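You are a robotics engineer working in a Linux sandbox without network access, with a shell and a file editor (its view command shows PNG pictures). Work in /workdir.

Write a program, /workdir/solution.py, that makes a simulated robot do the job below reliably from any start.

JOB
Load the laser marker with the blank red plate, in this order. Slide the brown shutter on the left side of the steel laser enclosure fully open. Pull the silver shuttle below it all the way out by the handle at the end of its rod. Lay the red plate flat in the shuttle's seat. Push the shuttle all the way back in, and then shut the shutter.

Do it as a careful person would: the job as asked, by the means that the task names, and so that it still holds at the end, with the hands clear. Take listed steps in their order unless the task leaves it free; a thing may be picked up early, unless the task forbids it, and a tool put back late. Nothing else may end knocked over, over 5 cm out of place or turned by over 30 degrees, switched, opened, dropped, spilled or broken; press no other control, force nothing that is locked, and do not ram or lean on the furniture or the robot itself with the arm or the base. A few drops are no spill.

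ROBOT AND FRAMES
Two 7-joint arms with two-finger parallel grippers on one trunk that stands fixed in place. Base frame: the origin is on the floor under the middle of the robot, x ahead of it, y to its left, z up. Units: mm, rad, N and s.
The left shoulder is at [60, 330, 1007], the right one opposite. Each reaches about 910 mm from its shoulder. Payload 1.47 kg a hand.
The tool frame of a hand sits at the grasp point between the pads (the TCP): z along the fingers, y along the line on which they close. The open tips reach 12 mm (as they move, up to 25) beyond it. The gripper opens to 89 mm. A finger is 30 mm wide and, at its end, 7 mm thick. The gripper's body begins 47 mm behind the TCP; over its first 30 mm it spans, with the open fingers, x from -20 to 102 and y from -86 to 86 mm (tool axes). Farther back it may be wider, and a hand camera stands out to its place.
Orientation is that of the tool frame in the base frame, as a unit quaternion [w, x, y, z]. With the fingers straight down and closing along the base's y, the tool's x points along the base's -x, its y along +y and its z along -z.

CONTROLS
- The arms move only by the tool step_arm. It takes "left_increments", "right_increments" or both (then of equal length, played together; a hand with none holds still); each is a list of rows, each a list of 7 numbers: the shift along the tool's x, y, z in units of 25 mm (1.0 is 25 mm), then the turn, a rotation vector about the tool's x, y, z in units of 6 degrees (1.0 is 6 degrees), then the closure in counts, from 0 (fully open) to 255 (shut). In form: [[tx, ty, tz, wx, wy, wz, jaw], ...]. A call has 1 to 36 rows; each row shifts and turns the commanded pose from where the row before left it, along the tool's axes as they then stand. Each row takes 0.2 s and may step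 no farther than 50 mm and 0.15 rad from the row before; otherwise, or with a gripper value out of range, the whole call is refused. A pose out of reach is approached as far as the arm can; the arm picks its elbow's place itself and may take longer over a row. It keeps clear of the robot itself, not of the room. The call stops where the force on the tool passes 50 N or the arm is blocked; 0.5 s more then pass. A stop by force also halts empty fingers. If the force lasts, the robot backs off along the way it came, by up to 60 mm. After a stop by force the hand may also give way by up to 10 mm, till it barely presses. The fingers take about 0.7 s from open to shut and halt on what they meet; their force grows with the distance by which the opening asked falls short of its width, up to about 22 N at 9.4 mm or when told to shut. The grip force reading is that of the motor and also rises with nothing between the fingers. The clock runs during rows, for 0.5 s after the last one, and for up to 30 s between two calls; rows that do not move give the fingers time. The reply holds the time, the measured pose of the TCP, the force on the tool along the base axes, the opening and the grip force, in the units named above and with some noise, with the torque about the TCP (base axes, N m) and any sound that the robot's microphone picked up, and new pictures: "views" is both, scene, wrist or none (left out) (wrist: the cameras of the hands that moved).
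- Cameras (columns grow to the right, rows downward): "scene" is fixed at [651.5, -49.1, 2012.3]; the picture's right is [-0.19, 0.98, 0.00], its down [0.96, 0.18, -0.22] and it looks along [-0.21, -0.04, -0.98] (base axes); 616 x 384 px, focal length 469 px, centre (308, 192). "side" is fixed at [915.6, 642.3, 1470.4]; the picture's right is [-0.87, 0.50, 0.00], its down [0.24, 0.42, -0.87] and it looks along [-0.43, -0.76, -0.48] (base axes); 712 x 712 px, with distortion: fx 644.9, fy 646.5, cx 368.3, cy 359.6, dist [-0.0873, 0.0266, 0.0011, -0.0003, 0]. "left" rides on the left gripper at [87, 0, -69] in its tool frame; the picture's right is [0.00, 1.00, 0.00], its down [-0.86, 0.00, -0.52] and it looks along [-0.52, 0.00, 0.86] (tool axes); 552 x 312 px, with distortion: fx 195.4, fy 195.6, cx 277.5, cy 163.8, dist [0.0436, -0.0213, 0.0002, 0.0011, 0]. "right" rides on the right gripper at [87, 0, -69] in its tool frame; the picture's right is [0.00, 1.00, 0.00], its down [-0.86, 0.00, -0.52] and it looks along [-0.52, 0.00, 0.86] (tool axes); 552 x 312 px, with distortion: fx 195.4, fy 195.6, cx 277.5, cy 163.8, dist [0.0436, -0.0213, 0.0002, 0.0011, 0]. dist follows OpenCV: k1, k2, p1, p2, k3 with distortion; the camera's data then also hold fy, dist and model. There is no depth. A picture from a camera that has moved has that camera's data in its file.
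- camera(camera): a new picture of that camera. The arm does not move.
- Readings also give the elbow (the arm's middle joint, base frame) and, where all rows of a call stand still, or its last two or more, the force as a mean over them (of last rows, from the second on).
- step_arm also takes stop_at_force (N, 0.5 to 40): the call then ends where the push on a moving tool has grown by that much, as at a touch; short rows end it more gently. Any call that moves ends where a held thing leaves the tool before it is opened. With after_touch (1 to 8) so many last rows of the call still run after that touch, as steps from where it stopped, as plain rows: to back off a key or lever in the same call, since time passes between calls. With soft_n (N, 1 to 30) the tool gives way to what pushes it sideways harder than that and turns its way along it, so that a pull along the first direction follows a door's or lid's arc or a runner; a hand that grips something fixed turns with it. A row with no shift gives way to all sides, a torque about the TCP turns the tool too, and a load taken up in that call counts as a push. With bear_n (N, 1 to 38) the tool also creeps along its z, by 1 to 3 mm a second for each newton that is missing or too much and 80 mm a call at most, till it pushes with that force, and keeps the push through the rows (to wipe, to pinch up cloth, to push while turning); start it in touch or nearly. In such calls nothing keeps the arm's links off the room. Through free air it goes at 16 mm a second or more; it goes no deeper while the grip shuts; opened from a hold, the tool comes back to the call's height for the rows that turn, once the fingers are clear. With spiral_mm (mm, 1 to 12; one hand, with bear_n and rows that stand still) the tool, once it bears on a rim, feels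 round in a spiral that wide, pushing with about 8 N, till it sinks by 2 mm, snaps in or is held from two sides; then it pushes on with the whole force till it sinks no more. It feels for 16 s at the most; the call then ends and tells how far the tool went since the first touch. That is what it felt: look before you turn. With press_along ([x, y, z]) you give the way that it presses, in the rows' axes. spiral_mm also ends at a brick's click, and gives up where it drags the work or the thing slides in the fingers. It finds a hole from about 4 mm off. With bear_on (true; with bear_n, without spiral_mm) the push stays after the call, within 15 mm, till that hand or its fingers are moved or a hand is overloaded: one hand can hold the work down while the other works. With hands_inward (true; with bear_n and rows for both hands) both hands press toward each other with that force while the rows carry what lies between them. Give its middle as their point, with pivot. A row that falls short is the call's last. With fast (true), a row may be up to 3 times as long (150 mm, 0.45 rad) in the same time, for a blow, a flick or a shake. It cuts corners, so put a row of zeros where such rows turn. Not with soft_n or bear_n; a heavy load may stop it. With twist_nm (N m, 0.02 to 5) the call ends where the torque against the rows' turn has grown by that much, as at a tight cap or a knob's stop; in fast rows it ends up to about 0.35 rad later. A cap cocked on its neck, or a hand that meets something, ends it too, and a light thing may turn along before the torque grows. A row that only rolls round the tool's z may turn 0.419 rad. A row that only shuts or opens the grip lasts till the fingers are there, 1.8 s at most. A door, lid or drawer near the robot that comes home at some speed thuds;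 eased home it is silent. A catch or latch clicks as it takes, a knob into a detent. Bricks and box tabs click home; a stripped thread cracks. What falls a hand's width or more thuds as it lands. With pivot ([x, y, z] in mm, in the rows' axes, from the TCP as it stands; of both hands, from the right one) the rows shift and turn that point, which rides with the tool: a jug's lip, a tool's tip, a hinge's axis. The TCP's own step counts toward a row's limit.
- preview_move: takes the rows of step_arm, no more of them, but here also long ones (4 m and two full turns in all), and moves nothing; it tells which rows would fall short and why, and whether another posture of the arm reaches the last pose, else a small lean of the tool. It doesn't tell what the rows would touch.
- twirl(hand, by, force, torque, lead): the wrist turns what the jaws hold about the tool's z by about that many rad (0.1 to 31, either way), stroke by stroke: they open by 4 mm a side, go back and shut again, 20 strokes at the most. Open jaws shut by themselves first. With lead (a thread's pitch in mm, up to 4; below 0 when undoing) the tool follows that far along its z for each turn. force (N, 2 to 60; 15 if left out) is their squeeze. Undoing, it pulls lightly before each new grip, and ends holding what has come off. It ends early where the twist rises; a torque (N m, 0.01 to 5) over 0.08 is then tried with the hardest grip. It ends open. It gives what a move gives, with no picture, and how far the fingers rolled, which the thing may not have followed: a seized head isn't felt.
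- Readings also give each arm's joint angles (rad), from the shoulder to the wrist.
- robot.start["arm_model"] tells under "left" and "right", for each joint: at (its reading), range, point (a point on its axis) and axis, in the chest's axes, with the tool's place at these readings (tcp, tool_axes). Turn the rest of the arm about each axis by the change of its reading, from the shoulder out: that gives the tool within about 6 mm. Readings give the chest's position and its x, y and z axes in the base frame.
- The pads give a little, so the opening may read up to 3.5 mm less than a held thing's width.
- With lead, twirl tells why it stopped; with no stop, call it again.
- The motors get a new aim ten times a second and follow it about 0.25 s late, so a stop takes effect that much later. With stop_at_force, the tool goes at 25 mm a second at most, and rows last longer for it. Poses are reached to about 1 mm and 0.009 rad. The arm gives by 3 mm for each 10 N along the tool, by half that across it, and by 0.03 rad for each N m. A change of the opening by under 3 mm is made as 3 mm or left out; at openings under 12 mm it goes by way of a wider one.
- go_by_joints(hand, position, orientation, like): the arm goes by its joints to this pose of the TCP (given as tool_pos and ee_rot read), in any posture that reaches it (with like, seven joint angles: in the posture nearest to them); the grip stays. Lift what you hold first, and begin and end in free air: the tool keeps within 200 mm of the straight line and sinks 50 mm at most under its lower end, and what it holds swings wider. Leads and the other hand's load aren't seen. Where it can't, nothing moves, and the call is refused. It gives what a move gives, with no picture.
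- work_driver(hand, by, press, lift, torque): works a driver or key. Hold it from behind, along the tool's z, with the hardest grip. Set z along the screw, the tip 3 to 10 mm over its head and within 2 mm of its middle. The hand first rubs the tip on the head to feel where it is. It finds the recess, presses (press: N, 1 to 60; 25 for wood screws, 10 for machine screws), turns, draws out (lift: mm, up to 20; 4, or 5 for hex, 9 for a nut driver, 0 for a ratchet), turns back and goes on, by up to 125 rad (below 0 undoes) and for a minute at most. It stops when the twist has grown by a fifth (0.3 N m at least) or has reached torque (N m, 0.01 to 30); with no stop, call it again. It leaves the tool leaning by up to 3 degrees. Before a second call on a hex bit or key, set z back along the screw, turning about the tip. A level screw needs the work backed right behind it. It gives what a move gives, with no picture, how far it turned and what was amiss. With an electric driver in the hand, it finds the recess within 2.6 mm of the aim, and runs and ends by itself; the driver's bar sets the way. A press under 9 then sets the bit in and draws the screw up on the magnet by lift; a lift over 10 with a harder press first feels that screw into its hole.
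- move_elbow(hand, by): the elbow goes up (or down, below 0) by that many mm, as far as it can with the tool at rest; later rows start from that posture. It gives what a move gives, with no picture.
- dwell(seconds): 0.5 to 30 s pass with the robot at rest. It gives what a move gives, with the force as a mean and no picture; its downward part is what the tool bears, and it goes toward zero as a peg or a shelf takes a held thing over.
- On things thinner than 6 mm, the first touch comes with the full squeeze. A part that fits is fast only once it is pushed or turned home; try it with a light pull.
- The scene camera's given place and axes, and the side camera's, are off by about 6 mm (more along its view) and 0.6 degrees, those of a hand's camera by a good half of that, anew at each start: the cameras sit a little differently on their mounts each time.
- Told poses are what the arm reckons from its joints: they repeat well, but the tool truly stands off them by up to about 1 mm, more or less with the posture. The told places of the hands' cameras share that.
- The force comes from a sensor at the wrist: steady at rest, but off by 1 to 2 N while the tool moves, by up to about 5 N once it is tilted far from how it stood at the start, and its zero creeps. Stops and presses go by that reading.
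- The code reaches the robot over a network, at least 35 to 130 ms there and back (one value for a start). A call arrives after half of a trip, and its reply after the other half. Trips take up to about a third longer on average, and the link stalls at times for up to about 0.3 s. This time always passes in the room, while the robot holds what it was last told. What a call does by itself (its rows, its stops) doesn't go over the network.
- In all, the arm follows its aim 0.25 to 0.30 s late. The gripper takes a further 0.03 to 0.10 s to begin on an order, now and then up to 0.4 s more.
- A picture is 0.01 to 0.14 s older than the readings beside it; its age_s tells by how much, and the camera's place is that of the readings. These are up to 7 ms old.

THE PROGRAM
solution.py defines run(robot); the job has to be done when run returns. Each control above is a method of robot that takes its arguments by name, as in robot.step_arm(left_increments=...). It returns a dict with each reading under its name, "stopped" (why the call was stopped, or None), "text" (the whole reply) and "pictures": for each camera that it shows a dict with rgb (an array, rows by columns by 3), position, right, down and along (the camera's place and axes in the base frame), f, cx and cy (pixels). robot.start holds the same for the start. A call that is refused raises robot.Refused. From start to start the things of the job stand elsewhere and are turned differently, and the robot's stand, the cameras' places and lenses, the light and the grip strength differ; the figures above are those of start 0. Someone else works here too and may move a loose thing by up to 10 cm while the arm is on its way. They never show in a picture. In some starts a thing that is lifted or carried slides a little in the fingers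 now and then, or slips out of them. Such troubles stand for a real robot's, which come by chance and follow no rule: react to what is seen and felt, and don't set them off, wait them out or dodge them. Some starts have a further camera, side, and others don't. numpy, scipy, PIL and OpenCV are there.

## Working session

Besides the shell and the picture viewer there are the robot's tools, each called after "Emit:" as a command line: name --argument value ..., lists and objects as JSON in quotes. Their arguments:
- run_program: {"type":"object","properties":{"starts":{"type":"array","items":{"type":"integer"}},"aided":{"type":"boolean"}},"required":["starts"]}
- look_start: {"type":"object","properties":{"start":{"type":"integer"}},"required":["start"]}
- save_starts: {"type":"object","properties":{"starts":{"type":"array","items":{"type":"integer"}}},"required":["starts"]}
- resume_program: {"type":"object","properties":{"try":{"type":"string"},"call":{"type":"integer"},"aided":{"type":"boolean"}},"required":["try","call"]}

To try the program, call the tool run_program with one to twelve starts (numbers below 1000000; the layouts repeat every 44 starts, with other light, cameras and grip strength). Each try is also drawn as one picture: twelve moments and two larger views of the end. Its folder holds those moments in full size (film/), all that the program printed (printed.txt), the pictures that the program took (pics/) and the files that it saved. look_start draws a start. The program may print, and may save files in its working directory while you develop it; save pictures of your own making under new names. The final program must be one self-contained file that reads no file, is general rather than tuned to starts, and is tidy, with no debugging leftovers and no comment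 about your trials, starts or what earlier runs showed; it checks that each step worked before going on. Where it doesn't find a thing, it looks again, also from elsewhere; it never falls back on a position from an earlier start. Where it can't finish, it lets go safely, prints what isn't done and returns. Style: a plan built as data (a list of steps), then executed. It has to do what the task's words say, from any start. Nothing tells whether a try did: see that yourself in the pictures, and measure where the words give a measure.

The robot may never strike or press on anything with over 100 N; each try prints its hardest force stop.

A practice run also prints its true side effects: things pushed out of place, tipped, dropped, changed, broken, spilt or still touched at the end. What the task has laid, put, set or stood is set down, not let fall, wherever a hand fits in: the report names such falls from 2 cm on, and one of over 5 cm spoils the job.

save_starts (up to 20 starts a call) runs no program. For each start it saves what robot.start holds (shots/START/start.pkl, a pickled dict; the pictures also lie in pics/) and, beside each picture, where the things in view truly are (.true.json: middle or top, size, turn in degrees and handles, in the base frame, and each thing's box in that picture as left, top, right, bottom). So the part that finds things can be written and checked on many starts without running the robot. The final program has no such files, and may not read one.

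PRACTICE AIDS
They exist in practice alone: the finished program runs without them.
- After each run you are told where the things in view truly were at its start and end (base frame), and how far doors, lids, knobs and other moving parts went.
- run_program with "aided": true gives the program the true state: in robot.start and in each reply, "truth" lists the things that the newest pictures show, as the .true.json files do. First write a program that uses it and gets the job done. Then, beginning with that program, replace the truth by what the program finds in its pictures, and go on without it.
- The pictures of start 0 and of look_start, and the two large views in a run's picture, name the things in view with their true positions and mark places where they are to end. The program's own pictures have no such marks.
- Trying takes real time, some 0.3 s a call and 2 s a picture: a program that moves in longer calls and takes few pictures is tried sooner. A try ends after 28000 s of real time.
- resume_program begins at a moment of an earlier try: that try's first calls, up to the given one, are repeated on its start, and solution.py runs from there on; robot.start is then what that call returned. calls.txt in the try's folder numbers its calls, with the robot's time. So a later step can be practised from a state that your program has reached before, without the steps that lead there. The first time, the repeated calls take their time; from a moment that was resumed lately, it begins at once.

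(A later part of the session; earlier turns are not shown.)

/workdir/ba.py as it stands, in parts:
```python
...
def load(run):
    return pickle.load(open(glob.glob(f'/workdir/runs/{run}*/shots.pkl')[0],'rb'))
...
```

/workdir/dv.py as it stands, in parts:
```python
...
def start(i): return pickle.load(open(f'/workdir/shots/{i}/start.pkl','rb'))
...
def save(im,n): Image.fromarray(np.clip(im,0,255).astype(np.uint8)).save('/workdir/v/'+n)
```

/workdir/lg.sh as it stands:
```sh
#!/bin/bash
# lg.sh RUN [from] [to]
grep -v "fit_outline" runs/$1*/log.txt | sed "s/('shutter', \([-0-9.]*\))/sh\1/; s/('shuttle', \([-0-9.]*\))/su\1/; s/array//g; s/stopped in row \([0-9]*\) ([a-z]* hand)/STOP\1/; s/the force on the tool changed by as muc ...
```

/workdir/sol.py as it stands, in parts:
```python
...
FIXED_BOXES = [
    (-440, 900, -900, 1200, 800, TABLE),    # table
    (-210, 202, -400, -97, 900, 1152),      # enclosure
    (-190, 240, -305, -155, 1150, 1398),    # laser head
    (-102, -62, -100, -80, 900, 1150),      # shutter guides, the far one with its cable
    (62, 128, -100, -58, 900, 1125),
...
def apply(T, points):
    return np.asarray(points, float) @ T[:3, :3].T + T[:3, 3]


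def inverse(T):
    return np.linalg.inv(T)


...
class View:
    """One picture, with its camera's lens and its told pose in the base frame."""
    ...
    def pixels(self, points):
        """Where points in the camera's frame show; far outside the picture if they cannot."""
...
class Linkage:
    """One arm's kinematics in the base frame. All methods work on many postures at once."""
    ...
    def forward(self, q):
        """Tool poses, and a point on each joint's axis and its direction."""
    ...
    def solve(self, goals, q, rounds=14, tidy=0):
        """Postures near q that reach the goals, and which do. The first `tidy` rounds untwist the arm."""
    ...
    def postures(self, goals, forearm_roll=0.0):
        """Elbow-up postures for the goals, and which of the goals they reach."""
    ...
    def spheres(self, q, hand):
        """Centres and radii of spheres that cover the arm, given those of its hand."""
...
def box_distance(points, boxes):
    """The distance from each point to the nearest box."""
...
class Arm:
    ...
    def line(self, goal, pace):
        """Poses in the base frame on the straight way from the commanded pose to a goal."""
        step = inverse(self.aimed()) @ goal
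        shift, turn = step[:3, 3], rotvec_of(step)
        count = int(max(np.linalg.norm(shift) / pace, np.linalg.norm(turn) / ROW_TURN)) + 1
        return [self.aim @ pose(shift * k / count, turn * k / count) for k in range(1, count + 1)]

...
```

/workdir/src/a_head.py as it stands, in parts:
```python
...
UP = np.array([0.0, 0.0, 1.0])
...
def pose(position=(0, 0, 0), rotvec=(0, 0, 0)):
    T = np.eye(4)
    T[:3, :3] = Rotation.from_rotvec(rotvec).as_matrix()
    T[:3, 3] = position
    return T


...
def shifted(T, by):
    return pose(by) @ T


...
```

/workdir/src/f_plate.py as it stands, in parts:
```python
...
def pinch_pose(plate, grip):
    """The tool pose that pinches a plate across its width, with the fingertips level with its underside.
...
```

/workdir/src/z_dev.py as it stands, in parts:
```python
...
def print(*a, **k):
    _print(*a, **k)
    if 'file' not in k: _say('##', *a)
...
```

```bash
cd /workdir && ls runs | tail -20; W=260 ./lg.sh 011_start28 | tail -60; cat runs/011_start28/printed.txt
```

```text
005_start2
006_start2
007_start2
008_start16
009_start2
009_start5
010_start0
010_start1
010_start27
010_start4
010_start5
010_start6
011_start0
011_start16
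011_start27
011_start28
011_start3
011_start4
011_start6
011_start8
 fit_plate (([ 75.6, 247.5, 903.2]), ([ 0. , -0. , 166.5])) 
35.6 r travel<come_down_on<pick_plate 4 [ 24.3 249.1 971.9] q [ 1.07 1.12 -1.18 1.12 0.72 0.8 0.44] F [-0.9 -0.8 -1. ] w 65.9 room 40/112 
37.8 r move<come_down_on<pick_plate 4 [ 41.2 256.3 935.3] q [ 0.99 1.2 -1.13 1.01 0.72 0.78 0.48] F [-0.8 -0.6 -1. ] w 65.9 room 7/76 
 pic 6 right see_plate<come_down_on<pick_plate [sh-0.0, su0.0, ([76.0, 250.3, 901.0], 166.0, 0), ([-2.4, 354.0, 901.0], -90.0, 0)]
 poses_from_corners [(([ 76.6, 246.8, -7.9]), ([ -1.6, 1.1, -13.3])), (([ 72.9, 247.7, -7.9]), ([ 8.9, 1.1, -13.5]))] 
 fit_plate (([ 75.8, 247.3, 903.3]), ([ -0. , 0. , 166.4])) 
38.7 r move<come_down_on<pick_plate 1 [ 41.3 255.9 935. ] q [ 0.99 1.21 -1.14 1.01 0.72 0.79 0.5 ] F [-0.9 -0.5 -1.5] w 65.9 room 7/75 
42.1 r feel<pick_plate<pick_plate 16 [ 41.8 256. 924.5] q [ 0.99 1.22 -1.13 1.02 0.72 0.77 0.5 ] F [-0.8 -0.7 -0.2] w 65.9 room 1/65 STOP14: 
42.9 r move<pick_plate<pick_plate 1 [ 41.6 255.9 926.7] q [ 0.99 1.22 -1.13 1.02 0.72 0.77 0.5 ] F [-0.9 -0.6 -0.9] w 65.9 room 3/68 
44.2 r grip<pick_plate<pick_plate 2 [ 41.6 255.9 927.2] q [ 0.99 1.22 -1.13 1.02 0.72 0.77 0.5 ] F [-0.3 -0.5 1.7] w 49.9 room 0/67 
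45.6 r move<pick_plate<pick_plate 4 [ 41.3 255.6 935.3] q [ 0.99 1.2 -1.13 1.02 0.71 0.78 0.48] F [-1. -0.7 -1.6] w 49.9 room 4/76 
47.8 r move<withdraw<pick_plate 6 [ 24.2 248.8 972.3] q [ 1.06 1.1 -1.16 1.13 0.69 0.79 0.45] F [-0.9 -1. -1.3] w 49.9 room 40/114 
 pic 7 right see_held_plate<pick_plate<pick_plate [sh-0.0, su0.0, ([59.0, 242.2, 947.0], 167.0, 0), ([-2.4, 354.0, 901.0], -90.0, 0)]
 poses_from_corners [(([-0.7, -2.2, -5.8]), ([ 2. , 17.6, -0.1])), (([-2.1, 0.3, -5.7]), ([ 5.7, -14.6, -0.1]))] 
 fit_plate (([11.4, 1. , 41.2]), ([39.9, -1. , -1.2])) 
 handover_spot (([-60., 170., 903.]), ([ 0., 0., -60.])) 
51.0 r travel<put_plate_aside<bring_plate_near 11 [-93. 195. 972.1] q [ 1.28 1.18 -1.43 1.21 0.51 1.33 1.24] F [-0.8 0.5 -0.1] w 49.9 room 42/126 
 pic 8 right see_held_plate<put_plate_aside<bring_plate_near [sh-0.0, su0.0, ([-76.7, 164.7, 946.0], 120.0, 1), ([-2.4, 354.0, 901.0], -90.0, 0)]
 poses_from_corners [(([ 1.7, 1.9, -4.5]), ([ 2.4, 16.7, -179.4])), (([-3.1, -0.9, -4.2]), ([ -10.2, -18.9, -179.7]))] 
 fit_plate (([11.7, 1.2, 41.4]), ([39.8, -1.5, -1.3])) 
53.4 r move<put_plate_aside<bring_plate_near 4 [-76. 201.4 935.1] q [ 1.2 1.24 -1.37 1.11 0.52 1.32 1.28] F [-0.7 0.4 0.1] w 49.9 room 8/89 
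56.6 r feel<set_down<put_plate_aside 17 [-75.4 201.2 927.6] q [ 1.21 1.25 -1.36 1.12 0.52 1.31 1.29] F [-0.5 0.3 1.1] w 49.9 room 1/81 STOP13: 
57.8 r grip<set_down<put_plate_aside 2 [-75.4 201.3 927.6] q [ 1.21 1.25 -1.36 1.12 0.52 1.31 1.29] F [-0.7 0.4 0.5] w 65.9 room 4/81 
58.8 r move<set_down<put_plate_aside 2 [-75.8 201.7 936.1] q [ 1.2 1.24 -1.37 1.11 0.51 1.32 1.29] F [-0.4 0.6 0.4] w 65.9 room 13/90 
60.2 r move<put_plate_aside<bring_plate_near 4 [-92.7 195.9 972.1] q [ 1.26 1.17 -1.4 1.18 0.48 1.35 1.25] F [-0.6 0.6 0.3] w 65.9 room 48/127 
 pic 9 right see_plate<put_plate_aside<bring_plate_near [sh-0.0, su0.0, ([-58.8, 170.8, 901.0], 119.0, 0), ([-2.4, 354.0, 901.0], -90.0, 0)]
 poses_from_corners [(([-58.2, 172.3, -8.7]), ([ 7.8, -14.7, -62.3])), (([-59.2, 169.2, -8.8]), ([ -0.2, 27.2, -61.5]))] 
 fit_plate (([-59.1, 170.1, 904.1]), ([ 0. , 0. , -60.2])) 
## slide the shutter fully open
61.5 r grip<take_handle<slide_shutter 2 [-92.6 195.8 972.1] q [ 1.26 1.17 -1.4 1.18 0.48 1.35 1.25] F [-0.5 0.5 0.2] w 46.0 room 45/127 
64.1 r travel<take_handle<slide_shutter 10 [ -92.8 61.8 1048.1] q [ 1.11 1.26 -1.44 1.06 0.01 1.54 0.48] F [-0.6 1.2 1.8] w 46.0 room 51/97 
66.9 r travel<take_handle<slide_shutter 11 [ -52.4 -28.3 1036.1] q [ 1.39 1.44 -1.65 2.09 -0.47 -0. 0.32] F [-1.2 -0.1 0.3] w 46.0 room 13/72 
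69.5 r move<take_handle<slide_shutter 5 [ -13.9 -61.4 1025.9] q [ 1.22 1.47 -1.62 1.97 -0.45 -0.05 0.34] F [-1.4 -0.1 0.4] w 46.0 room 7/63 
70.9 r grip<take_handle<slide_shutter 2 [ -14.1 -61.3 1026.9] q [ 1.22 1.47 -1.63 1.97 -0.45 -0.05 0.34] F [-1.6 0.19 1.5 ] w 21.8 room -4/64 
77.7 r slide_to_stop<slide_shutter 24 [ -14. -61.2 1127.1] q [ 1.23 1.21 -1.69 1.9 -0.53 0.01 0.15] F [-2. -0.51 -6.2 ] w 21.8 room -3/94 STOP24: 
78.9 r grip<slide_shutter 2 [ -14. -61.2 1127.2] q [ 1.23 1.23 -1.69 1.9 -0.52 0.01 0.16] F [-1.6 -0.01 0.6 ] w 46.8 room -2/94 
80.7 r move<slide_shutter 5 [ -52.2 -28.9 1136.9] q [ 1.41 1.21 -1.75 2.02 -0.54 0.06 0.14] F [-1.4 -0. 0.3] w 46.8 room 15/138 
 pic 10 right shutter_is_at [sh99.4, su0.0, ([-58.8, 170.8, 901.0], 119.0, 0)]
## pull the shuttle all the way out
81.7 r grip<take_handle<slide_shuttle 2 [ -52.1 -29. 1136.7] q [ 1.41 1.21 -1.75 2.02 -0.54 0.06 0.14] F [-1.5 -0.11 0.4 ] w 46.8 room 15/138 
85.7 r travel<take_handle<slide_shuttle 17 [ 1.4 46.3 1010.9] q [ 0.46 0.76 -0.55 0.99 0.23 1.24 -1.51] F [-0.7 -0.1 -0.4] w 46.8 room 19/116 
88.3 r move<take_handle<slide_shuttle 5 [ -0.6 1.8 984.7] q [ 0.43 0.71 -0.54 1.14 0.23 1.12 -1.59] F [-0.3 -0.3 -0.9] w 46.8 room 6/65 
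89.7 r grip<take_handle<slide_shuttle 2 [ -1.1 1.8 984.9] q [ 0.41 0.73 -0.53 1.1 0.24 1.16 -1.59] F [1.8 0.21 1.1 ] w 27.3 room -3/64 
## the handle is not between the fingers
90.8 r grip<back_off 2 [ 0.3 2. 984.6] q [ 0.42 0.72 -0.54 1.14 0.23 1.13 -1.59] F [-0.7 -0.1 -0.3] w 41.7 room 3/64 
93.2 r move<withdraw<back_off 6 [ -9.7 6.6 1024.2] q [ 0.43 0.67 -0.54 1.09 0.21 1.21 -1.58] F [-0.4 -0.4 -0.2] w 41.7 room 14/90 
94.4 r grip<take_handle<slide_shuttle 2 [ -9.7 6.3 1023.8] q [ 0.43 0.67 -0.54 1.09 0.21 1.21 -1.58] F [-0.5 -0.3 -0.7] w 46.8 room 16/89 
95.7 r travel<take_handle<slide_shuttle 3 [ -3.3 46.1 1059.2] q [ 0.39 0.79 -0.51 0.77 0.22 1.41 -1.51] F [-0.6 0.4 -0.7] w 46.8 room 45/141 
96.9 r travel<take_handle<slide_shuttle 3 [ -0.5 47. 1011.2] q [ 0.47 0.75 -0.57 1.01 0.25 1.23 -1.53] F [-0.3 -0.1 -0.4] w 46.8 room 20/116 
99.5 r move<take_handle<slide_shuttle 5 [ -0.1 1.8 985.2] q [ 0.43 0.73 -0.56 1.12 0.25 1.14 -1.59] F [-0.6 0.2 -0.7] w 46.8 room 6/65 
100.9 r grip<take_handle<slide_shuttle 2 [ -0.8 1.7 984.9] q [ 0.42 0.74 -0.55 1.09 0.26 1.18 -1.6 ] F [ 1.7 -0.29 0.7 ] w 26.9 room -3/64 
109.8 r slide_to_stop<slide_shuttle 30 [ -0.8 152. 985.1] q [ 0.49 0.96 -0.48 0.65 0.22 1.4 -1.34] F [ 3.53 -8.89 1.7 ] w 26.9 room 52/140 ['heard: click']
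111.4 r grip<slide_shuttle 2 [ -0.8 152.4 985.2] q [ 0.48 0.98 -0.47 0.62 0.22 1.42 -1.33] F [-0.5 -0.2 -0.7] w 46.0 room 7/137 
113.0 r move<slide_shuttle 5 [ 0.6 115.5 1012.1] q [ 0.48 0.85 -0.48 0.79 0.21 1.34 -1.39] F [-0.5 -0. -0.4] w 46.0 room 13/155 
114.2 r grip<view_seat<shuttle_is_out 2 [ 0.7 115.6 1012. ] q [ 0.48 0.85 -0.48 0.79 0.21 1.34 -1.39] F [-0.4 -0. -0.6] w 65.9 room 20/155 
## the right arm has no room at its goal
115.6 r grip<take_handle<slide_shuttle 2 [ 0.7 115.6 1012. ] q [ 0.48 0.85 -0.48 0.79 0.21 1.34 -1.39] F [-0.4 -0. -0.7] w 46.0 room 13/155 
## the right arm has no room at its goal
120.8 r travel<park<park_hands 23 [-527.1 -244.8 1298.4] q [ 0.43 -0.58 -0.59 1.35 -0.4 2.24 -1.03] F [-0. 0.2 -0.6] w 46.0 room 244/314 
## Not done: pull the shuttle all the way out; lay the red plate flat in the seat; push the shuttle all the way in; shut the shutter; take the hands clear
find the laser marker
have the red plate within reach
slide the shutter fully open
pull the shuttle all the way out
  the handle is not between the fingers
  the right arm has no room at its goal
  the right arm has no room at its goal
Not done: pull the shuttle all the way out; lay the red plate flat in the seat; push the shuttle all the way in; shut the shutter; take the hands clear
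```

```bash
cd /workdir && grep -n -i "blocked" runs/011_start16/*.txt | cut -c1-600; cat runs/011_start16/printed.txt; ls runs/011_start16 runs/011_start16/film
```

```text
runs/011_start16/log.txt:106:119.3 r move<come_down_on<pick_plate 4 [123.4 260.8 960.9] q [ 0.31  0.93  0.31  1.02 -0.16  0.52 -0.16] F [ 0.5  0.4 -0.5] w 65.9 room 23/23 stopped in row 4 (right hand): the arm was blocked (forearm on something ou ['the right forearm leant on something, up to 44 N', 'hardest press of base, trunk or arm so far: 42 N']
find the laser marker
have the red plate within reach
  the plate lies 5 mm from where it was expected
  the plate lies 6 mm from where it was expected
  the right arm met something on its way
  the plate left the fingers
slide the shutter fully open
pull the shuttle all the way out
lay the red plate flat in the seat
push the shuttle all the way in
shut the shutter
take the hands clear
The laser marker is loaded.
runs/011_start16:
calls.txt
film
film.png
log.txt
pics
printed.txt
shots.pkl
solution.py

runs/011_start16/film:
00_0s.png
01_28s.png
02_45s.png
03_61s.png
04_78s.png
05_98s.png
06_116s.png
07_139s.png
08_168s.png
09_207s.png
10_245s.png
11_294s.png
```

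```bash
cd /workdir && grep -n -i "119\.\|118\." runs/011_start16/calls.txt | cut -c1-600; W=260 ./lg.sh 011_start16 70 130
```

```text
59:59 119.3 s step_arm
 poses_from_corners [] 
 fit_plate (([164. , 238.2, 903.4]), ([ 0., 0., 62.])) 
91.0 l move<come_down_on<rake_plate 1 [169.6 186.6 936.3] q [ 0.08 1.15 0.78 0.84 -0.93 0.68 0.34] F [-0.1 0.1 -0.6] w 0.0 room 8/72 
93.9 l feel<rake_plate<bring_plate_near 15 [170.2 187.2 928.6] q [ 0.08 1.15 0.77 0.85 -0.94 0.67 0.35] F [-1. 0.39 0.4 ] w 0.0 room 1/71 STOP11: 
97.7 l rake_plate<bring_plate_near 16 [118.7 214.6 928.6] q [-0.12 0.9 0.73 1.34 -1. 0.47 0.55] F [ 3.62 -2.27 5.3 ] w 0.0 room 1/97 
99.1 l move<rake_plate<bring_plate_near 4 [119.7 214.9 942.4] q [-0.12 0.89 0.76 1.32 -0.97 0.51 0.51] F [-0.4 -0.1 -0.5] w 0.0 room 15/108 
100.3 l move<rake_plate<bring_plate_near 3 [120. 214.9 968.1] q [-0.13 0.86 0.79 1.3 -0.93 0.56 0.48] F [ 0. -0.4 -0.5] w 0.0 room 41/112 
 pic 14 left see_plate<rake_plate<bring_plate_near [sh-0.0, su0.0, ([133.5, 261.8, 901.0], -142.0, 0), ([-3.4, 370.8, 901.0], -90.0, 0)]
 poses_from_corners [(([154.7, 278.3, -11.6]), ([ 29.3, -6.3, -131.3]))] 
 fit_plate (([137.6, 259. , 907.6]), ([ 0. , 0. , 38.7])) 
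 handover_spot (([-100., 170., 903.]), ([ 0., 0., 30.])) cpu 0.2
 pick right (1, 40, 0) (([138.3, 258.7, 903. ]), ([ 0. , 0. , 38.7])) blue (([ -3., 374., 903.]), ([ 0., 0., 90.]))
102.2 r grip<pick_plate<pick_plate 2 [-423.6 -348.5 1298.9] q [-0.21 -0.41 -0.36 1.38 -0.18 2.14 -1.34] F [-0. 0.1 -0.1] w 65.9 room 141/222 
108.6 l travel<park<make_way_for 29 [-428.3 727. 1299. ] q [-0.81 -0.35 -0.02 1.36 -0.02 2.13 1.6 ] F [ 0.2 -0.4 0.3] w 0.0 room 232/232 
112.9 r travel<come_down_on<pick_plate 16 [-168.3 25.6 1180.9] q [-0.05 -0.3 0.41 1.82 -0.06 1.27 -0.43] F [ 0. -0.3 -0.4] w 65.9 room 83/156 
116.5 r travel<come_down_on<pick_plate 15 [119.1 247.4 970.3] q [ 0.25 0.89 0.38 1.06 -0.22 0.55 -0.13] F [-0. 0.2 -0.6] w 65.9 room 20/20 
 pic 15 right see_plate<come_down_on<pick_plate [sh-0.0, su0.0, ([133.5, 261.8, 901.0], -142.0, 0), ([-3.4, 370.8, 901.0], -90.0, 0)]
 poses_from_corners [(([132.7, 261.7, -9. ]), ([ 5.1, 18.9, -140.7])), (([132.6, 258.8, -8.9]), ([ -1.6, -21.1, -140.9]))] 
 fit_plate (([133.1, 260.7, 901.6]), ([ 0. , 0. , 38.5])) 
119.3 r move<come_down_on<pick_plate 4 [123.4 260.8 960.9] q [ 0.31 0.93 0.31 1.02 -0.16 0.52 -0.16] F [ 0.5 0.4 -0.5] w 65.9 room 23/23 STOP4: the arm was blocked (forearm on something ou ['the right forearm leant on something, up to 44 N', 'hardest press of 
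## the right arm met something on its way
 handover_spot (([-100., 170., 903.]), ([ 0., 0., 30.])) cpu 0.2
 pick right (1, 30, -32) (([132.9, 260.6, 903. ]), ([ 0. , 0. , 38.5])) blue (([ -2., 368., 903.]), ([ 0., 0., 90.]))
120.6 r grip<pick_plate<pick_plate 2 [123.4 260.8 960.8] q [ 0.31 0.93 0.31 1.02 -0.16 0.52 -0.16] F [ 0.1 0.3 -0.5] w 65.9 room 23/23 ['hardest press of base, trunk or arm so far: 42 N']
121.8 r travel<come_down_on<pick_plate 3 [ 92.7 233.4 972.2] q [ 0.3 0.84 0.29 1.03 -0.15 0.78 -0.14] F [ 0.1 0.5 -0.4] w 65.9 room 44/44 ['hardest press of base, trunk or arm so far: 42 N']
 pic 16 right see_plate<come_down_on<pick_plate [sh-0.0, su0.0, ([133.5, 261.8, 901.0], -142.0, 0), ([-3.4, 370.8, 901.0], -90.0, 0)]
 poses_from_corners [(([133.9, 262.1, -10.5]), ([ 4.1, 12.5, -140.9])), (([131.6, 258.4, -10.1]), ([ -10. , -11.7, -140.9]))] 
 fit_plate (([133.4, 260.4, 901.9]), ([-0. , 0. , 38.5])) 
124.2 r move<come_down_on<pick_plate 4 [109.7 240.7 935.2] q [ 0.33 0.97 0.28 0.9 -0.16 0.78 -0.15] F [ 0.1 0. -0.2] w 65.9 room 12/23 ['hardest press of base, trunk or arm so far: 42 N']
 pic 17 right see_plate<come_down_on<pick_plate [sh-0.0, su0.0, ([133.5, 261.8, 901.0], -142.0, 0), ([-3.4, 370.8, 901.0], -90.0, 0)]
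 poses_from_corners [(([134.5, 263.9, -8. ]), ([ 10. , 14.9, -140.2])), (([132.6, 259.1, -7.2]), ([ -2.7, -18.5, -140.6]))] 
 fit_plate (([133.6, 260.5, 901.7]), ([ 0. , 0. , 38.5])) 
125.2 r move<come_down_on<pick_plate 1 [109.7 240.6 935.2] q [ 0.33 0.97 0.28 0.9 -0.16 0.78 -0.15] F [ 0.2 0.2 -0.4] w 65.9 room 12/23 ['hardest press of base, trunk or arm so far: 42 N']
128.8 r feel<pick_plate<pick_plate 16 [109.7 240.3 923.2] q [ 0.33 0.98 0.28 0.92 -0.16 0.76 -0.15] F [0.1 0.1 0.7] w 65.9 room -1/20 STOP15: ['hardest press of base, trunk or arm so far: 42 N']
129.6 r move<pick_plate<pick_plate 1 [109.6 240.6 925.1] q [ 0.33 0.97 0.28 0.92 -0.16 0.76 -0.15] F [ 0.3 0.3 -0.2] w 65.9 room 1/21 ['hardest press of base, trunk or arm so far: 42 N']
131.1 r grip<pick_plate<pick_plate 2 [110. 240.9 926.2] q [ 0.33 0.97 0.28 0.92 -0.16 0.76 -0.15] F [0.1 0.4 1.5] w 50.0 room -0/20 ['hardest press of base, trunk or arm so far: 42 N']
132.4 r move<pick_plate<pick_plate 4 [110.2 242.6 935.4] q [ 0.34 0.98 0.28 0.88 -0.16 0.79 -0.15] F [-0. 0.1 -0.9] w 50.0 room 7/23 ['hardest press of base, trunk or arm so far: 42 N']
134.6 r move<withdraw<pick_plate 6 [ 95.5 233.5 968.9] q [ 0.31 0.85 0.29 1. -0.15 0.79 -0.14] F [ 0.2 0.1 -0.5] w 0.0 room 41/42 STOP6: the held thing left the tool; the commanded ['hardest press of base, trunk or arm so far: 42 N']
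## the plate left the fingers
136.2 r grip<examine<find_plate 2 [ 95.5 233.7 969. ] q [ 0.31 0.85 0.29 1. -0.15 0.79 -0.14] F [ 0.4 0.1 -0.2] w 88.7 room 42/42 ['hardest press of base, trunk or arm so far: 42 N']
137.7 r travel<examine<find_plate 4 [ 46.3 206.6 984.8] q [ 0.27 0.52 0.26 1.61 -0.27 0.36 -0.18] F [ 0.5 0.2 -0.8] w 88.7 room 57/96 ['hardest press of base, trunk or arm so far: 42 N']
 pic 18 right see_plate<examine<find_plate [sh-0.0, su0.0, ([123.5, 257.8, 901.0], -142.0, 0), ([-3.4, 370.8, 901.0], -90.0, 0)]
 poses_from_corners [(([128.7, 256.1, -19.7]), ([ -9.3, 1. , -138.8])), (([124.3, 253.7, -19.4]), ([ -28.2, 18.7, -134.8]))] 
 fit_plate (([123.8, 256.1, 901.5]), ([-0. , 0. , 38.6])) 
 handover_spot (([-100., 170., 903.]), ([ 0., 0., 30.])) cpu 0.2
 pick right (1, 30, -18) (([123.4, 256.2, 903. ]), ([ 0. , 0. , 38.6])) blue (([ -2., 368., 903.]), ([ 0., 0., 90.]))
139.3 r grip<pick_plate<pick_plate 2 [ 46.5 206.8 985.1] q [ 0.27 0.52 0.26 1.6 -0.27 0.37 -0.19] F [ 0.3 -0.1 -0.4] w 65.9 room 54/96 ['hardest press of base, trunk or arm so far: 42 N']
140.9 r travel<come_down_on<pick_plate 4 [ 94.8 237.6 971.7] q [ 0.33 0.86 0.28 0.98 -0.15 0.81 -0.14] F [ 0.3 0.1 -0.6] w 65.9 room 44/44 ['hardest press of base, trunk or arm so far: 42 N']
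 pic 19 right see_plate<come_down_on<pick_plate [sh-0.0, su0.0, ([123.5, 257.8, 901.0], -142.0, 0), ([-3.4, 370.8, 901.0], -90.0, 0)]
 poses_from_corners [(([123.7, 257.8, -9.3]), ([ 5.9, 24.6, -139.3])), (([124. , 254.6, -9.2]), ([ -0.5, -24.1, -139.3]))] 
 fit_plate (([123.8, 256.2, 901.8]), ([ 0. , 0. , 38.6])) 
143.3 r move<come_down_on<pick_plate 4 [111. 246.1 935.9] q [ 0.34 0.99 0.27 0.87 -0.15 0.79 -0.16] F [ 0.2 0.2 -0.3] w 65.9 room 11/23 ['hardest press of base, trunk or arm so far: 42 N']
 pic 20 right see_plate<come_down_on<pick_plate [sh-0.0, su0.0, ([123.5, 257.8, 901.0], -142.0, 0), ([-3.4, 370.8, 901.0], -90.0, 0)]
 poses_from_corners [(([126.1, 255.5, -9.5]), ([ 6.8, -23.5, -139.1])), (([125.7, 259.2, -9.4]), ([ 12.7, 21. , -139. ]))] 
 fit_plate (([124.2, 256.1, 901.7]), ([-0. , 0. , 38.6])) 
144.3 r move<come_down_on<pick_plate 1 [112. 245.8 935.7] q [ 0.34 0.99 0.27 0.86 -0.15 0.8 -0.16] F [ 0.2 0. -0.1] w 65.9 room 12/22 ['hardest press of base, trunk or arm so far: 42 N']
148.0 r feel<pick_plate<pick_plate 16 [112. 245.9 923.4] q [ 0.34 1. 0.27 0.88 -0.15 0.77 -0.16] F [0.2 0.3 0.6] w 65.9 room 0/20 STOP15: ['hardest press of base, trunk or arm so far: 42 N']
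148.8 r move<pick_plate<pick_plate 1 [112. 245.9 925.1] q [ 0.34 1. 0.27 0.88 -0.15 0.77 -0.16] F [ 0.3 0.1 -0.3] w 65.9 room 1/20 ['hardest press of base, trunk or arm so far: 42 N']
150.6 r grip<pick_plate<pick_plate 2 [111.6 245.7 926.3] q [ 0.34 0.99 0.27 0.89 -0.15 0.77 -0.16] F [-0.1 0.2 1.9] w 50.0 room -0/20 ['hardest press of base, trunk or arm so far: 42 N']
152.0 r move<pick_plate<pick_plate 4 [111. 245.5 934.6] q [ 0.34 0.98 0.27 0.87 -0.15 0.79 -0.15] F [ 0.4 0.1 -0.8] w 50.0 room 8/24 ['hardest press of base, trunk or arm so far: 42 N']
154.2 r move<withdraw<pick_plate 6 [ 95. 236.8 971.7] q [ 0.33 0.86 0.27 0.99 -0.14 0.8 -0.14] F [ 0.1 0.1 -0.9] w 50.0 room 44/45 ['hardest press of base, trunk or arm so far: 42 N']
```

View /workdir/runs/011_start16/film/06_116s.png

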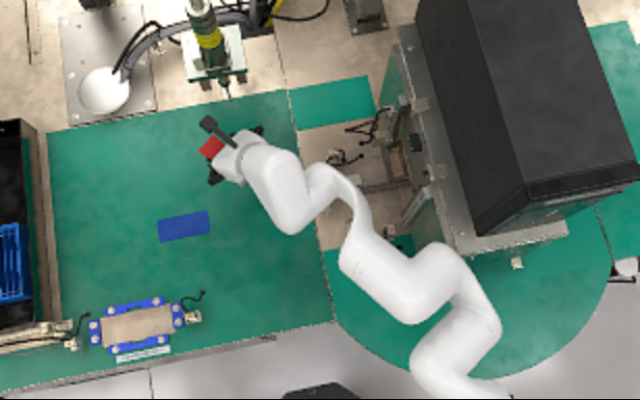

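```bash
cd /workdir && cat t4.py | head -50; cat vs.py; cat > t11.py <<'EOF'
import pickle, numpy as np
from sol import *
np.set_printoptions(precision=1, suppress=True, linewidth=200)
st = pickle.load(open('shots/16/start.pkl','rb'))
sh = pickle.load(open('runs/011_start16/shots.pkl','rb'))
S = sh[15]['station']
L = Linkage(st,'right')
for q in ([0.25,0.89,0.38,1.06,-0.22,0.55,-0.13],[0.31,0.93,0.31,1.02,-0.16,0.52,-0.16],[0.34,1.0,0.27,0.88,-0.15,0.77,-0.16]):
    c, r = L.spheres(np.array(q), np.array([[0,0,-215.,42]]))
    p = apply(inverse(S), c[0])
    print('q', q)
    for k in range(len(r)):
        d = [box_distance(p[k:k+1], np.array([b]))[0]-r[k] for b in FIXED_BOXES]
        print(k, p[k], r[k], np.argmin(d), '%.0f'%min(d))
    T, pts, ax = L.forward(np.array(q))
    print(apply(inverse(S), pts[0])); print(np.round(ax[0]@S[:3,:3],2).tolist())
EOF
python3 t11.py
```

```text
import dv,time,sys
from sol import *
np.set_printoptions(precision=2,suppress=True,linewidth=200)
class R: pass
def cell_for(i):
    r=R(); r.start=dv.start(i); c=Cell(r); st=dv.station(i); c.station=pose([*st[:2],0],UP*st[2]); c.worker=c.arms[1]
    def call(control,**k):
        for a in c.arms:
            rows=k.get(a.name+'_increments')
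            if rows:
                T=a.aim.copy(); q=a.read('joint angles')[None]
                for row in rows:
                    assert np.linalg.norm(row[:3])<=2 and np.linalg.norm(row[3:6])*6<8.59,row
                    T=T@pose(np.array(row[:3])*25,np.radians(row[3:6])*6); q,ok=a.linkage.solve(T[None],q,10,3)
                    if not ok[0]: print('   IKFAIL',q)
                c.readings.update({a.name+'_joint angles':q[0],a.name+'_tool_pos':T[:3,3],a.name+'_ee_rot':np.roll(Rotation.from_matrix(T[:3,:3]).as_quat(),1),a.name+'_width':a.opening or (50 if a.held is not None else 22)})
                c.n+=1
        return {'stopped':None}
    c.call=call; c.n=0
    P=[inverse(c.station)@pose(np.add(t['centre'],[0,0,2]),UP*np.radians(t['yaw'])) for t in dv.things(i) if t['name']=='blank plate']
    c.plate=P[0]; c.blue_plate=P[1] if len(P)>1 else None
    return c
if __name__=='__main__':
  for i in map(int,sys.argv[1:]) if sys.argv[1:] else range(44):
    c=cell_for(i); a=c.worker; t=time.time(); out=[]
    try:
        make_way_for(a)
        for p,az in SURVEY: a.travel(leaned(a,[tool_pose(p,-UP,heading(np.radians(az)))])[0])
        e=loading_effort(c,[c.plate]).min(); out.append('%.0f'%e)
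        if not np.isfinite(e):
            o=relay_pinches(c); out.append([(x.name,g) for x,g in o[:1]])
            if o:
                x,g=o[0]; s=seen_from_end(c.plate,g[0]); sp=handover_spot(c,x,inverse(pinch_pose(c.plate,g))@s,s); out.append(None if sp is None else (sp[:2,3],round(np.degrees(bearing(sp[:,0])))))
        slide_shutter(c,100.); out.append(a.read('joint angles')); slide_shuttle(c,150.); out.append('%.0f'%np.degrees(np.arcsin(a.tool()[0,2]))); slide_shuttle(c,0.); slide_shutter(c,0.); park_hands(c)
    except Failure as e: out.append(e); import traceback; out.append(traceback.format_exc().split('\n')[1:-3:3])
    print(i,c.n,'%.1fs'%(time.time()-t),*out)
import sys,pickle,numpy as np,cv2
from PIL import Image
run=sys.argv[1]; k=float(sys.argv[2]); n=int(sys.argv[3]); ids=[int(a) for a in sys.argv[4:]]
import glob
sh=pickle.load(open(glob.glob(f'/workdir/runs/{run}*/shots.pkl')[0],'rb'))
if not ids: ids=range(len(sh))
ims=[]
for i in ids:
    im=cv2.resize(sh[i]['rgb'],None,fx=k,fy=k,interpolation=cv2.INTER_CUBIC); cv2.putText(im,f"{i} {sh[i].get('tag','')}",(5,20),0,0.6,(255,0,255),2); ims.append(im)
H=max(i.shape[0] for i in ims);W=max(i.shape[1] for i in ims)
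ims=[np.pad(i,((0,H-i.shape[0]),(0,W-i.shape[1]),(0,0))) for i in ims]
while len(ims)%n: ims.append(ims[0]*0)
Image.fromarray(np.vstack([np.hstack(ims[k:k+n]) for k in range(0,len(ims),n)])).save('/workdir/v/a.png')
q [0.25, 0.89, 0.38, 1.06, -0.22, 0.55, -0.13]
0 [ -55.   120.7 1113.2] 48.0 7 121
1 [ -79.5  158.3 1117. ] 46.0 7 146
2 [-354.6  -58.2 1153.5] 92.0 1 58
3 [-477.  -100.4 1080.3] 80.0 0 104
4 [-134.   120.6 1139.6] 44.0 7 158
5 [-174.8   61.9 1160. ] 46.0 1 113
6 [-218.4    7.5 1180.8] 50.0 1 59
7 [-256.6  -55.3 1200.8] 60.0 1 19
8 [  12.2  162.  1137.1] 42.0 8 168
[[-599.5 -142.7 1007. ]
 [-599.5 -142.7 1007. ]
 [-379.3  -84.7 1191.4]
 [-354.6  -58.2 1153.5]
 [ -55.   120.7 1113.2]
 [ -55.   120.7 1113.2]
 [  44.7  188.3 1087.1]]
[[0.0, 0.0, 1.0], [-0.25, 0.97, 0.0], [0.75, 0.2, 0.63], [-0.46, 0.84, 0.29], [0.78, 0.54, -0.32], [-0.54, 0.83, 0.08], [0.5, 0.4, -0.77]]
q [0.31, 0.93, 0.31, 1.02, -0.16, 0.52, -0.16]
0 [ -54.   133.9 1096.9] 48.0 7 114
1 [ -77.9  171.8 1101.3] 46.0 7 142
2 [-352.9  -44.9 1142.1] 92.0 1 60
3 [-476.2  -93.8 1074.5] 80.0 0 98
4 [-132.4  134.8 1124.9] 44.0 7 151
5 [-173.6   76.7 1146.1] 46.0 3 126
6 [-217.5   22.8 1167.8] 50.0 1 71
7 [-256.1  -39.5 1188.6] 60.0 1 22
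8 [  13.7  173.7 1121.8] 42.0 6 160
[[-599.5 -142.7 1007. ]
 [-599.5 -142.7 1007. ]
 [-376.3  -69.4 1182.2]
 [-352.9  -44.9 1142.1]
 [ -54.   133.9 1096.9]
 [ -54.   133.9 1096.9]
 [  46.9  200.3 1072.4]]
[[0.0, 0.0, 1.0], [-0.31, 0.95, 0.0], [0.76, 0.25, 0.6], [-0.47, 0.85, 0.24], [0.78, 0.53, -0.34], [-0.53, 0.84, 0.1], [0.51, 0.41, -0.76]]
q [0.34, 1.0, 0.27, 0.88, -0.15, 0.77, -0.16]
0 [ -41.1  135.1 1098.9] 48.0 7 116
1 [ -64.1  173.6 1102.6] 46.0 7 145
2 [-346.7  -36.4 1122.7] 92.0 1 58
3 [-473.1  -89.5 1064.9] 80.0 0 88
4 [-120.9  137.8 1122.3] 44.0 7 147
5 [-165.    80.5 1139.9] 46.0 3 126
6 [-211.6   27.5 1157.9] 50.0 1 75
7 [-253.   -34.  1175.1] 60.0 1 20
8 [  29.5  176.4 1108.6] 42.0 6 150
[[-599.5 -142.7 1007. ]
 [-599.5 -142.7 1007. ]
 [-367.7  -58.8 1165.3]
 [-346.7  -36.4 1122.7]
 [ -41.1  135.1 1098.9]
 [ -41.1  135.1 1098.9]
 [  54.7  196.9 1052.1]]
[[0.0, 0.0, 1.0], [-0.34, 0.94, 0.0], [0.79, 0.29, 0.54], [-0.46, 0.86, 0.22], [0.81, 0.51, -0.28], [-0.51, 0.86, 0.08], [0.39, 0.31, -0.87]]
```

```bash
cd /workdir && cat >> t11.py <<'EOF'
print('----')
plate = pose((133.1,260.7,903), UP*np.radians(38.5))
goal = shifted(pinch_pose(plate,(1,40,0)), UP*8)
print(goal[:3,3])
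q0=np.array([[0.31,0.93,0.31,1.02,-0.16,0.52,-0.16]])
for q in (L.solve((S@goal)[None], q0)[0], L.postures((S@goal)[None])[0]):
    np.set_printoptions(precision=2)
    print(q)
    c, r = L.spheres(q, np.array([[0,0,-215.,42]]))
    p = apply(inverse(S), c[0])
    for k in range(len(r)):
        d = [box_distance(p[k:k+1], np.array([b]))[0]-r[k] for b in FIXED_BOXES]
        print(k, p[k], r[k], np.argmin(d), '%.0f'%min(d))
EOF
python3 t11.py | sed -n '/----/,$p'; grep -n "119.3" runs/011_start16/log.txt | wc; sed -n 55,62p runs/011_start16/calls.txt; ls runs/011_start16/pics | head -50
```

```text
----
[130.5 258.7 935.3]
[[ 0.31  0.99  0.3   0.98 -0.16  0.52 -0.16]]
0 [ -46.14  133.55 1076.15] 48.0 7 97
1 [ -69.53  171.72 1080.72] 46.0 7 128
2 [-346.21  -41.86 1126.52] 92.0 1 55
3 [-472.83  -92.28 1066.76] 80.0 0 90
4 [-124.06  135.36 1105.33] 44.0 7 133
5 [-165.58   77.79 1127.39] 46.0 3 124
6 [-209.71   24.47 1149.95] 50.0 1 71
7 [-248.64  -37.33 1171.5 ] 60.0 1 14
8 [  22.37  172.62 1099.95] 42.0 6 140
[[ 0.44  0.97  0.06  0.98  0.16  0.52 -0.31]]
0 [ -51.55  143.71 1077.9 ] 48.0 7 104
1 [ -69.93  183.81 1086.78] 46.0 6 139
2 [-357.08  -21.47 1130.05] 92.0 1 73
3 [-478.26  -82.08 1068.52] 80.0 0 93
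4 [-126.91  152.08 1112.18] 44.0 7 148
5 [-173.7    98.07 1132.65] 46.0 3 146
6 [-222.52   48.51 1154.1 ] 50.0 1 96
7 [-267.26   -9.96 1173.58] 60.0 1 46
8 [  22.37  172.63 1099.95] 42.0 6 140
      1      60     327
55 108.6 s step_arm
56 112.9 s step_arm
57 116.5 s step_arm
58 116.5 s camera
59 119.3 s step_arm
60 120.6 s step_arm
61 121.8 s step_arm
62 121.9 s camera
000_left.json
000_left.png
000_right.json
000_right.png
000_scene.json
000_scene.png
000_side.json
000_side.png
008_right.json
008_right.png
011_right.json
011_right.png
013_right.json
013_right.png
016_right.json
016_right.png
017_scene.json
017_scene.png
024_left.json
024_left.png
029_left.json
029_left.png
035_left.json
035_left.png
037_left.json
037_left.png
043_left.json
043_left.png
046_left.json
046_left.png
054_left.json
054_left.png
057_left.json
057_left.png
060_left.json
060_left.png
067_left.json
067_left.png
074_right.json
074_right.png
078_right.json
078_right.png
081_right.json
081_right.png
091_right.json
091_right.png
095_right.json
095_right.png
097_right.json
097_right.png
```

```bash
cd /workdir && cat > t12.py <<'EOF'
import pickle, numpy as np, cv2, itertools, json, sys
from PIL import Image
from sol import *
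def draw(img, view, S, k, boxes=(), spheres=None):
    cam = inverse(inverse(S) @ view.pose)
    def px(p): return tuple(((view.pixels(apply(cam, np.array(p,float)[None]))[0]+0.5)*k-0.5).round().astype(int).tolist())
    for b in boxes:
        cs = list(itertools.product(b[0:2], b[2:4], b[4:6]))
        for a, c in itertools.combinations(cs, 2):
            if sum(u != v for u, v in zip(a, c)) == 1:
                pts=[px(p) for p in np.linspace(a,c,8)]
                for u,v in zip(pts,pts[1:]):
                    if min(*u,*v)>-90: cv2.line(img, u, v, (255,255,0), 1)
    if spheres is not None:
        for c, r in zip(*spheres):
            d = apply(cam, c[None])[0,2]
            cv2.circle(img, px(c), int(r*view.focal[0]/d*k), (255,0,255), 1)
    return img
if __name__=='__main__':
    st = pickle.load(open('shots/16/start.pkl','rb'))
    sh = pickle.load(open('runs/011_start16/shots.pkl','rb'))
    S = sh[15]['station']
    L = Linkage(st,'right')
    c, r = L.spheres(np.array([0.25,0.89,0.38,1.06,-0.22,0.55,-0.13]), np.array([[0,0,-215.,42]]))
    v = View(st['pictures']['scene'])
    im = cv2.resize(np.array(Image.open('runs/011_start16/film/06_116s.png').convert('RGB')), (616*3,384*3), interpolation=cv2.INTER_CUBIC)
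    a = draw(im, v, S, 3, FIXED_BOXES[1:3], (apply(inverse(S), c[0]), r))
    Image.fromarray(a[:, 500:]).save('v/a.png')
    v = View(st['pictures']['side'])
    im = cv2.resize(st['pictures']['side']['rgb'], None, fx=2, fy=2, interpolation=cv2.INTER_CUBIC)
    Image.fromarray(draw(im, v, S, 2, FIXED_BOXES[1:3])).save('v/b.png')
EOF
python3 t12.py
```

```text
(no output)
```

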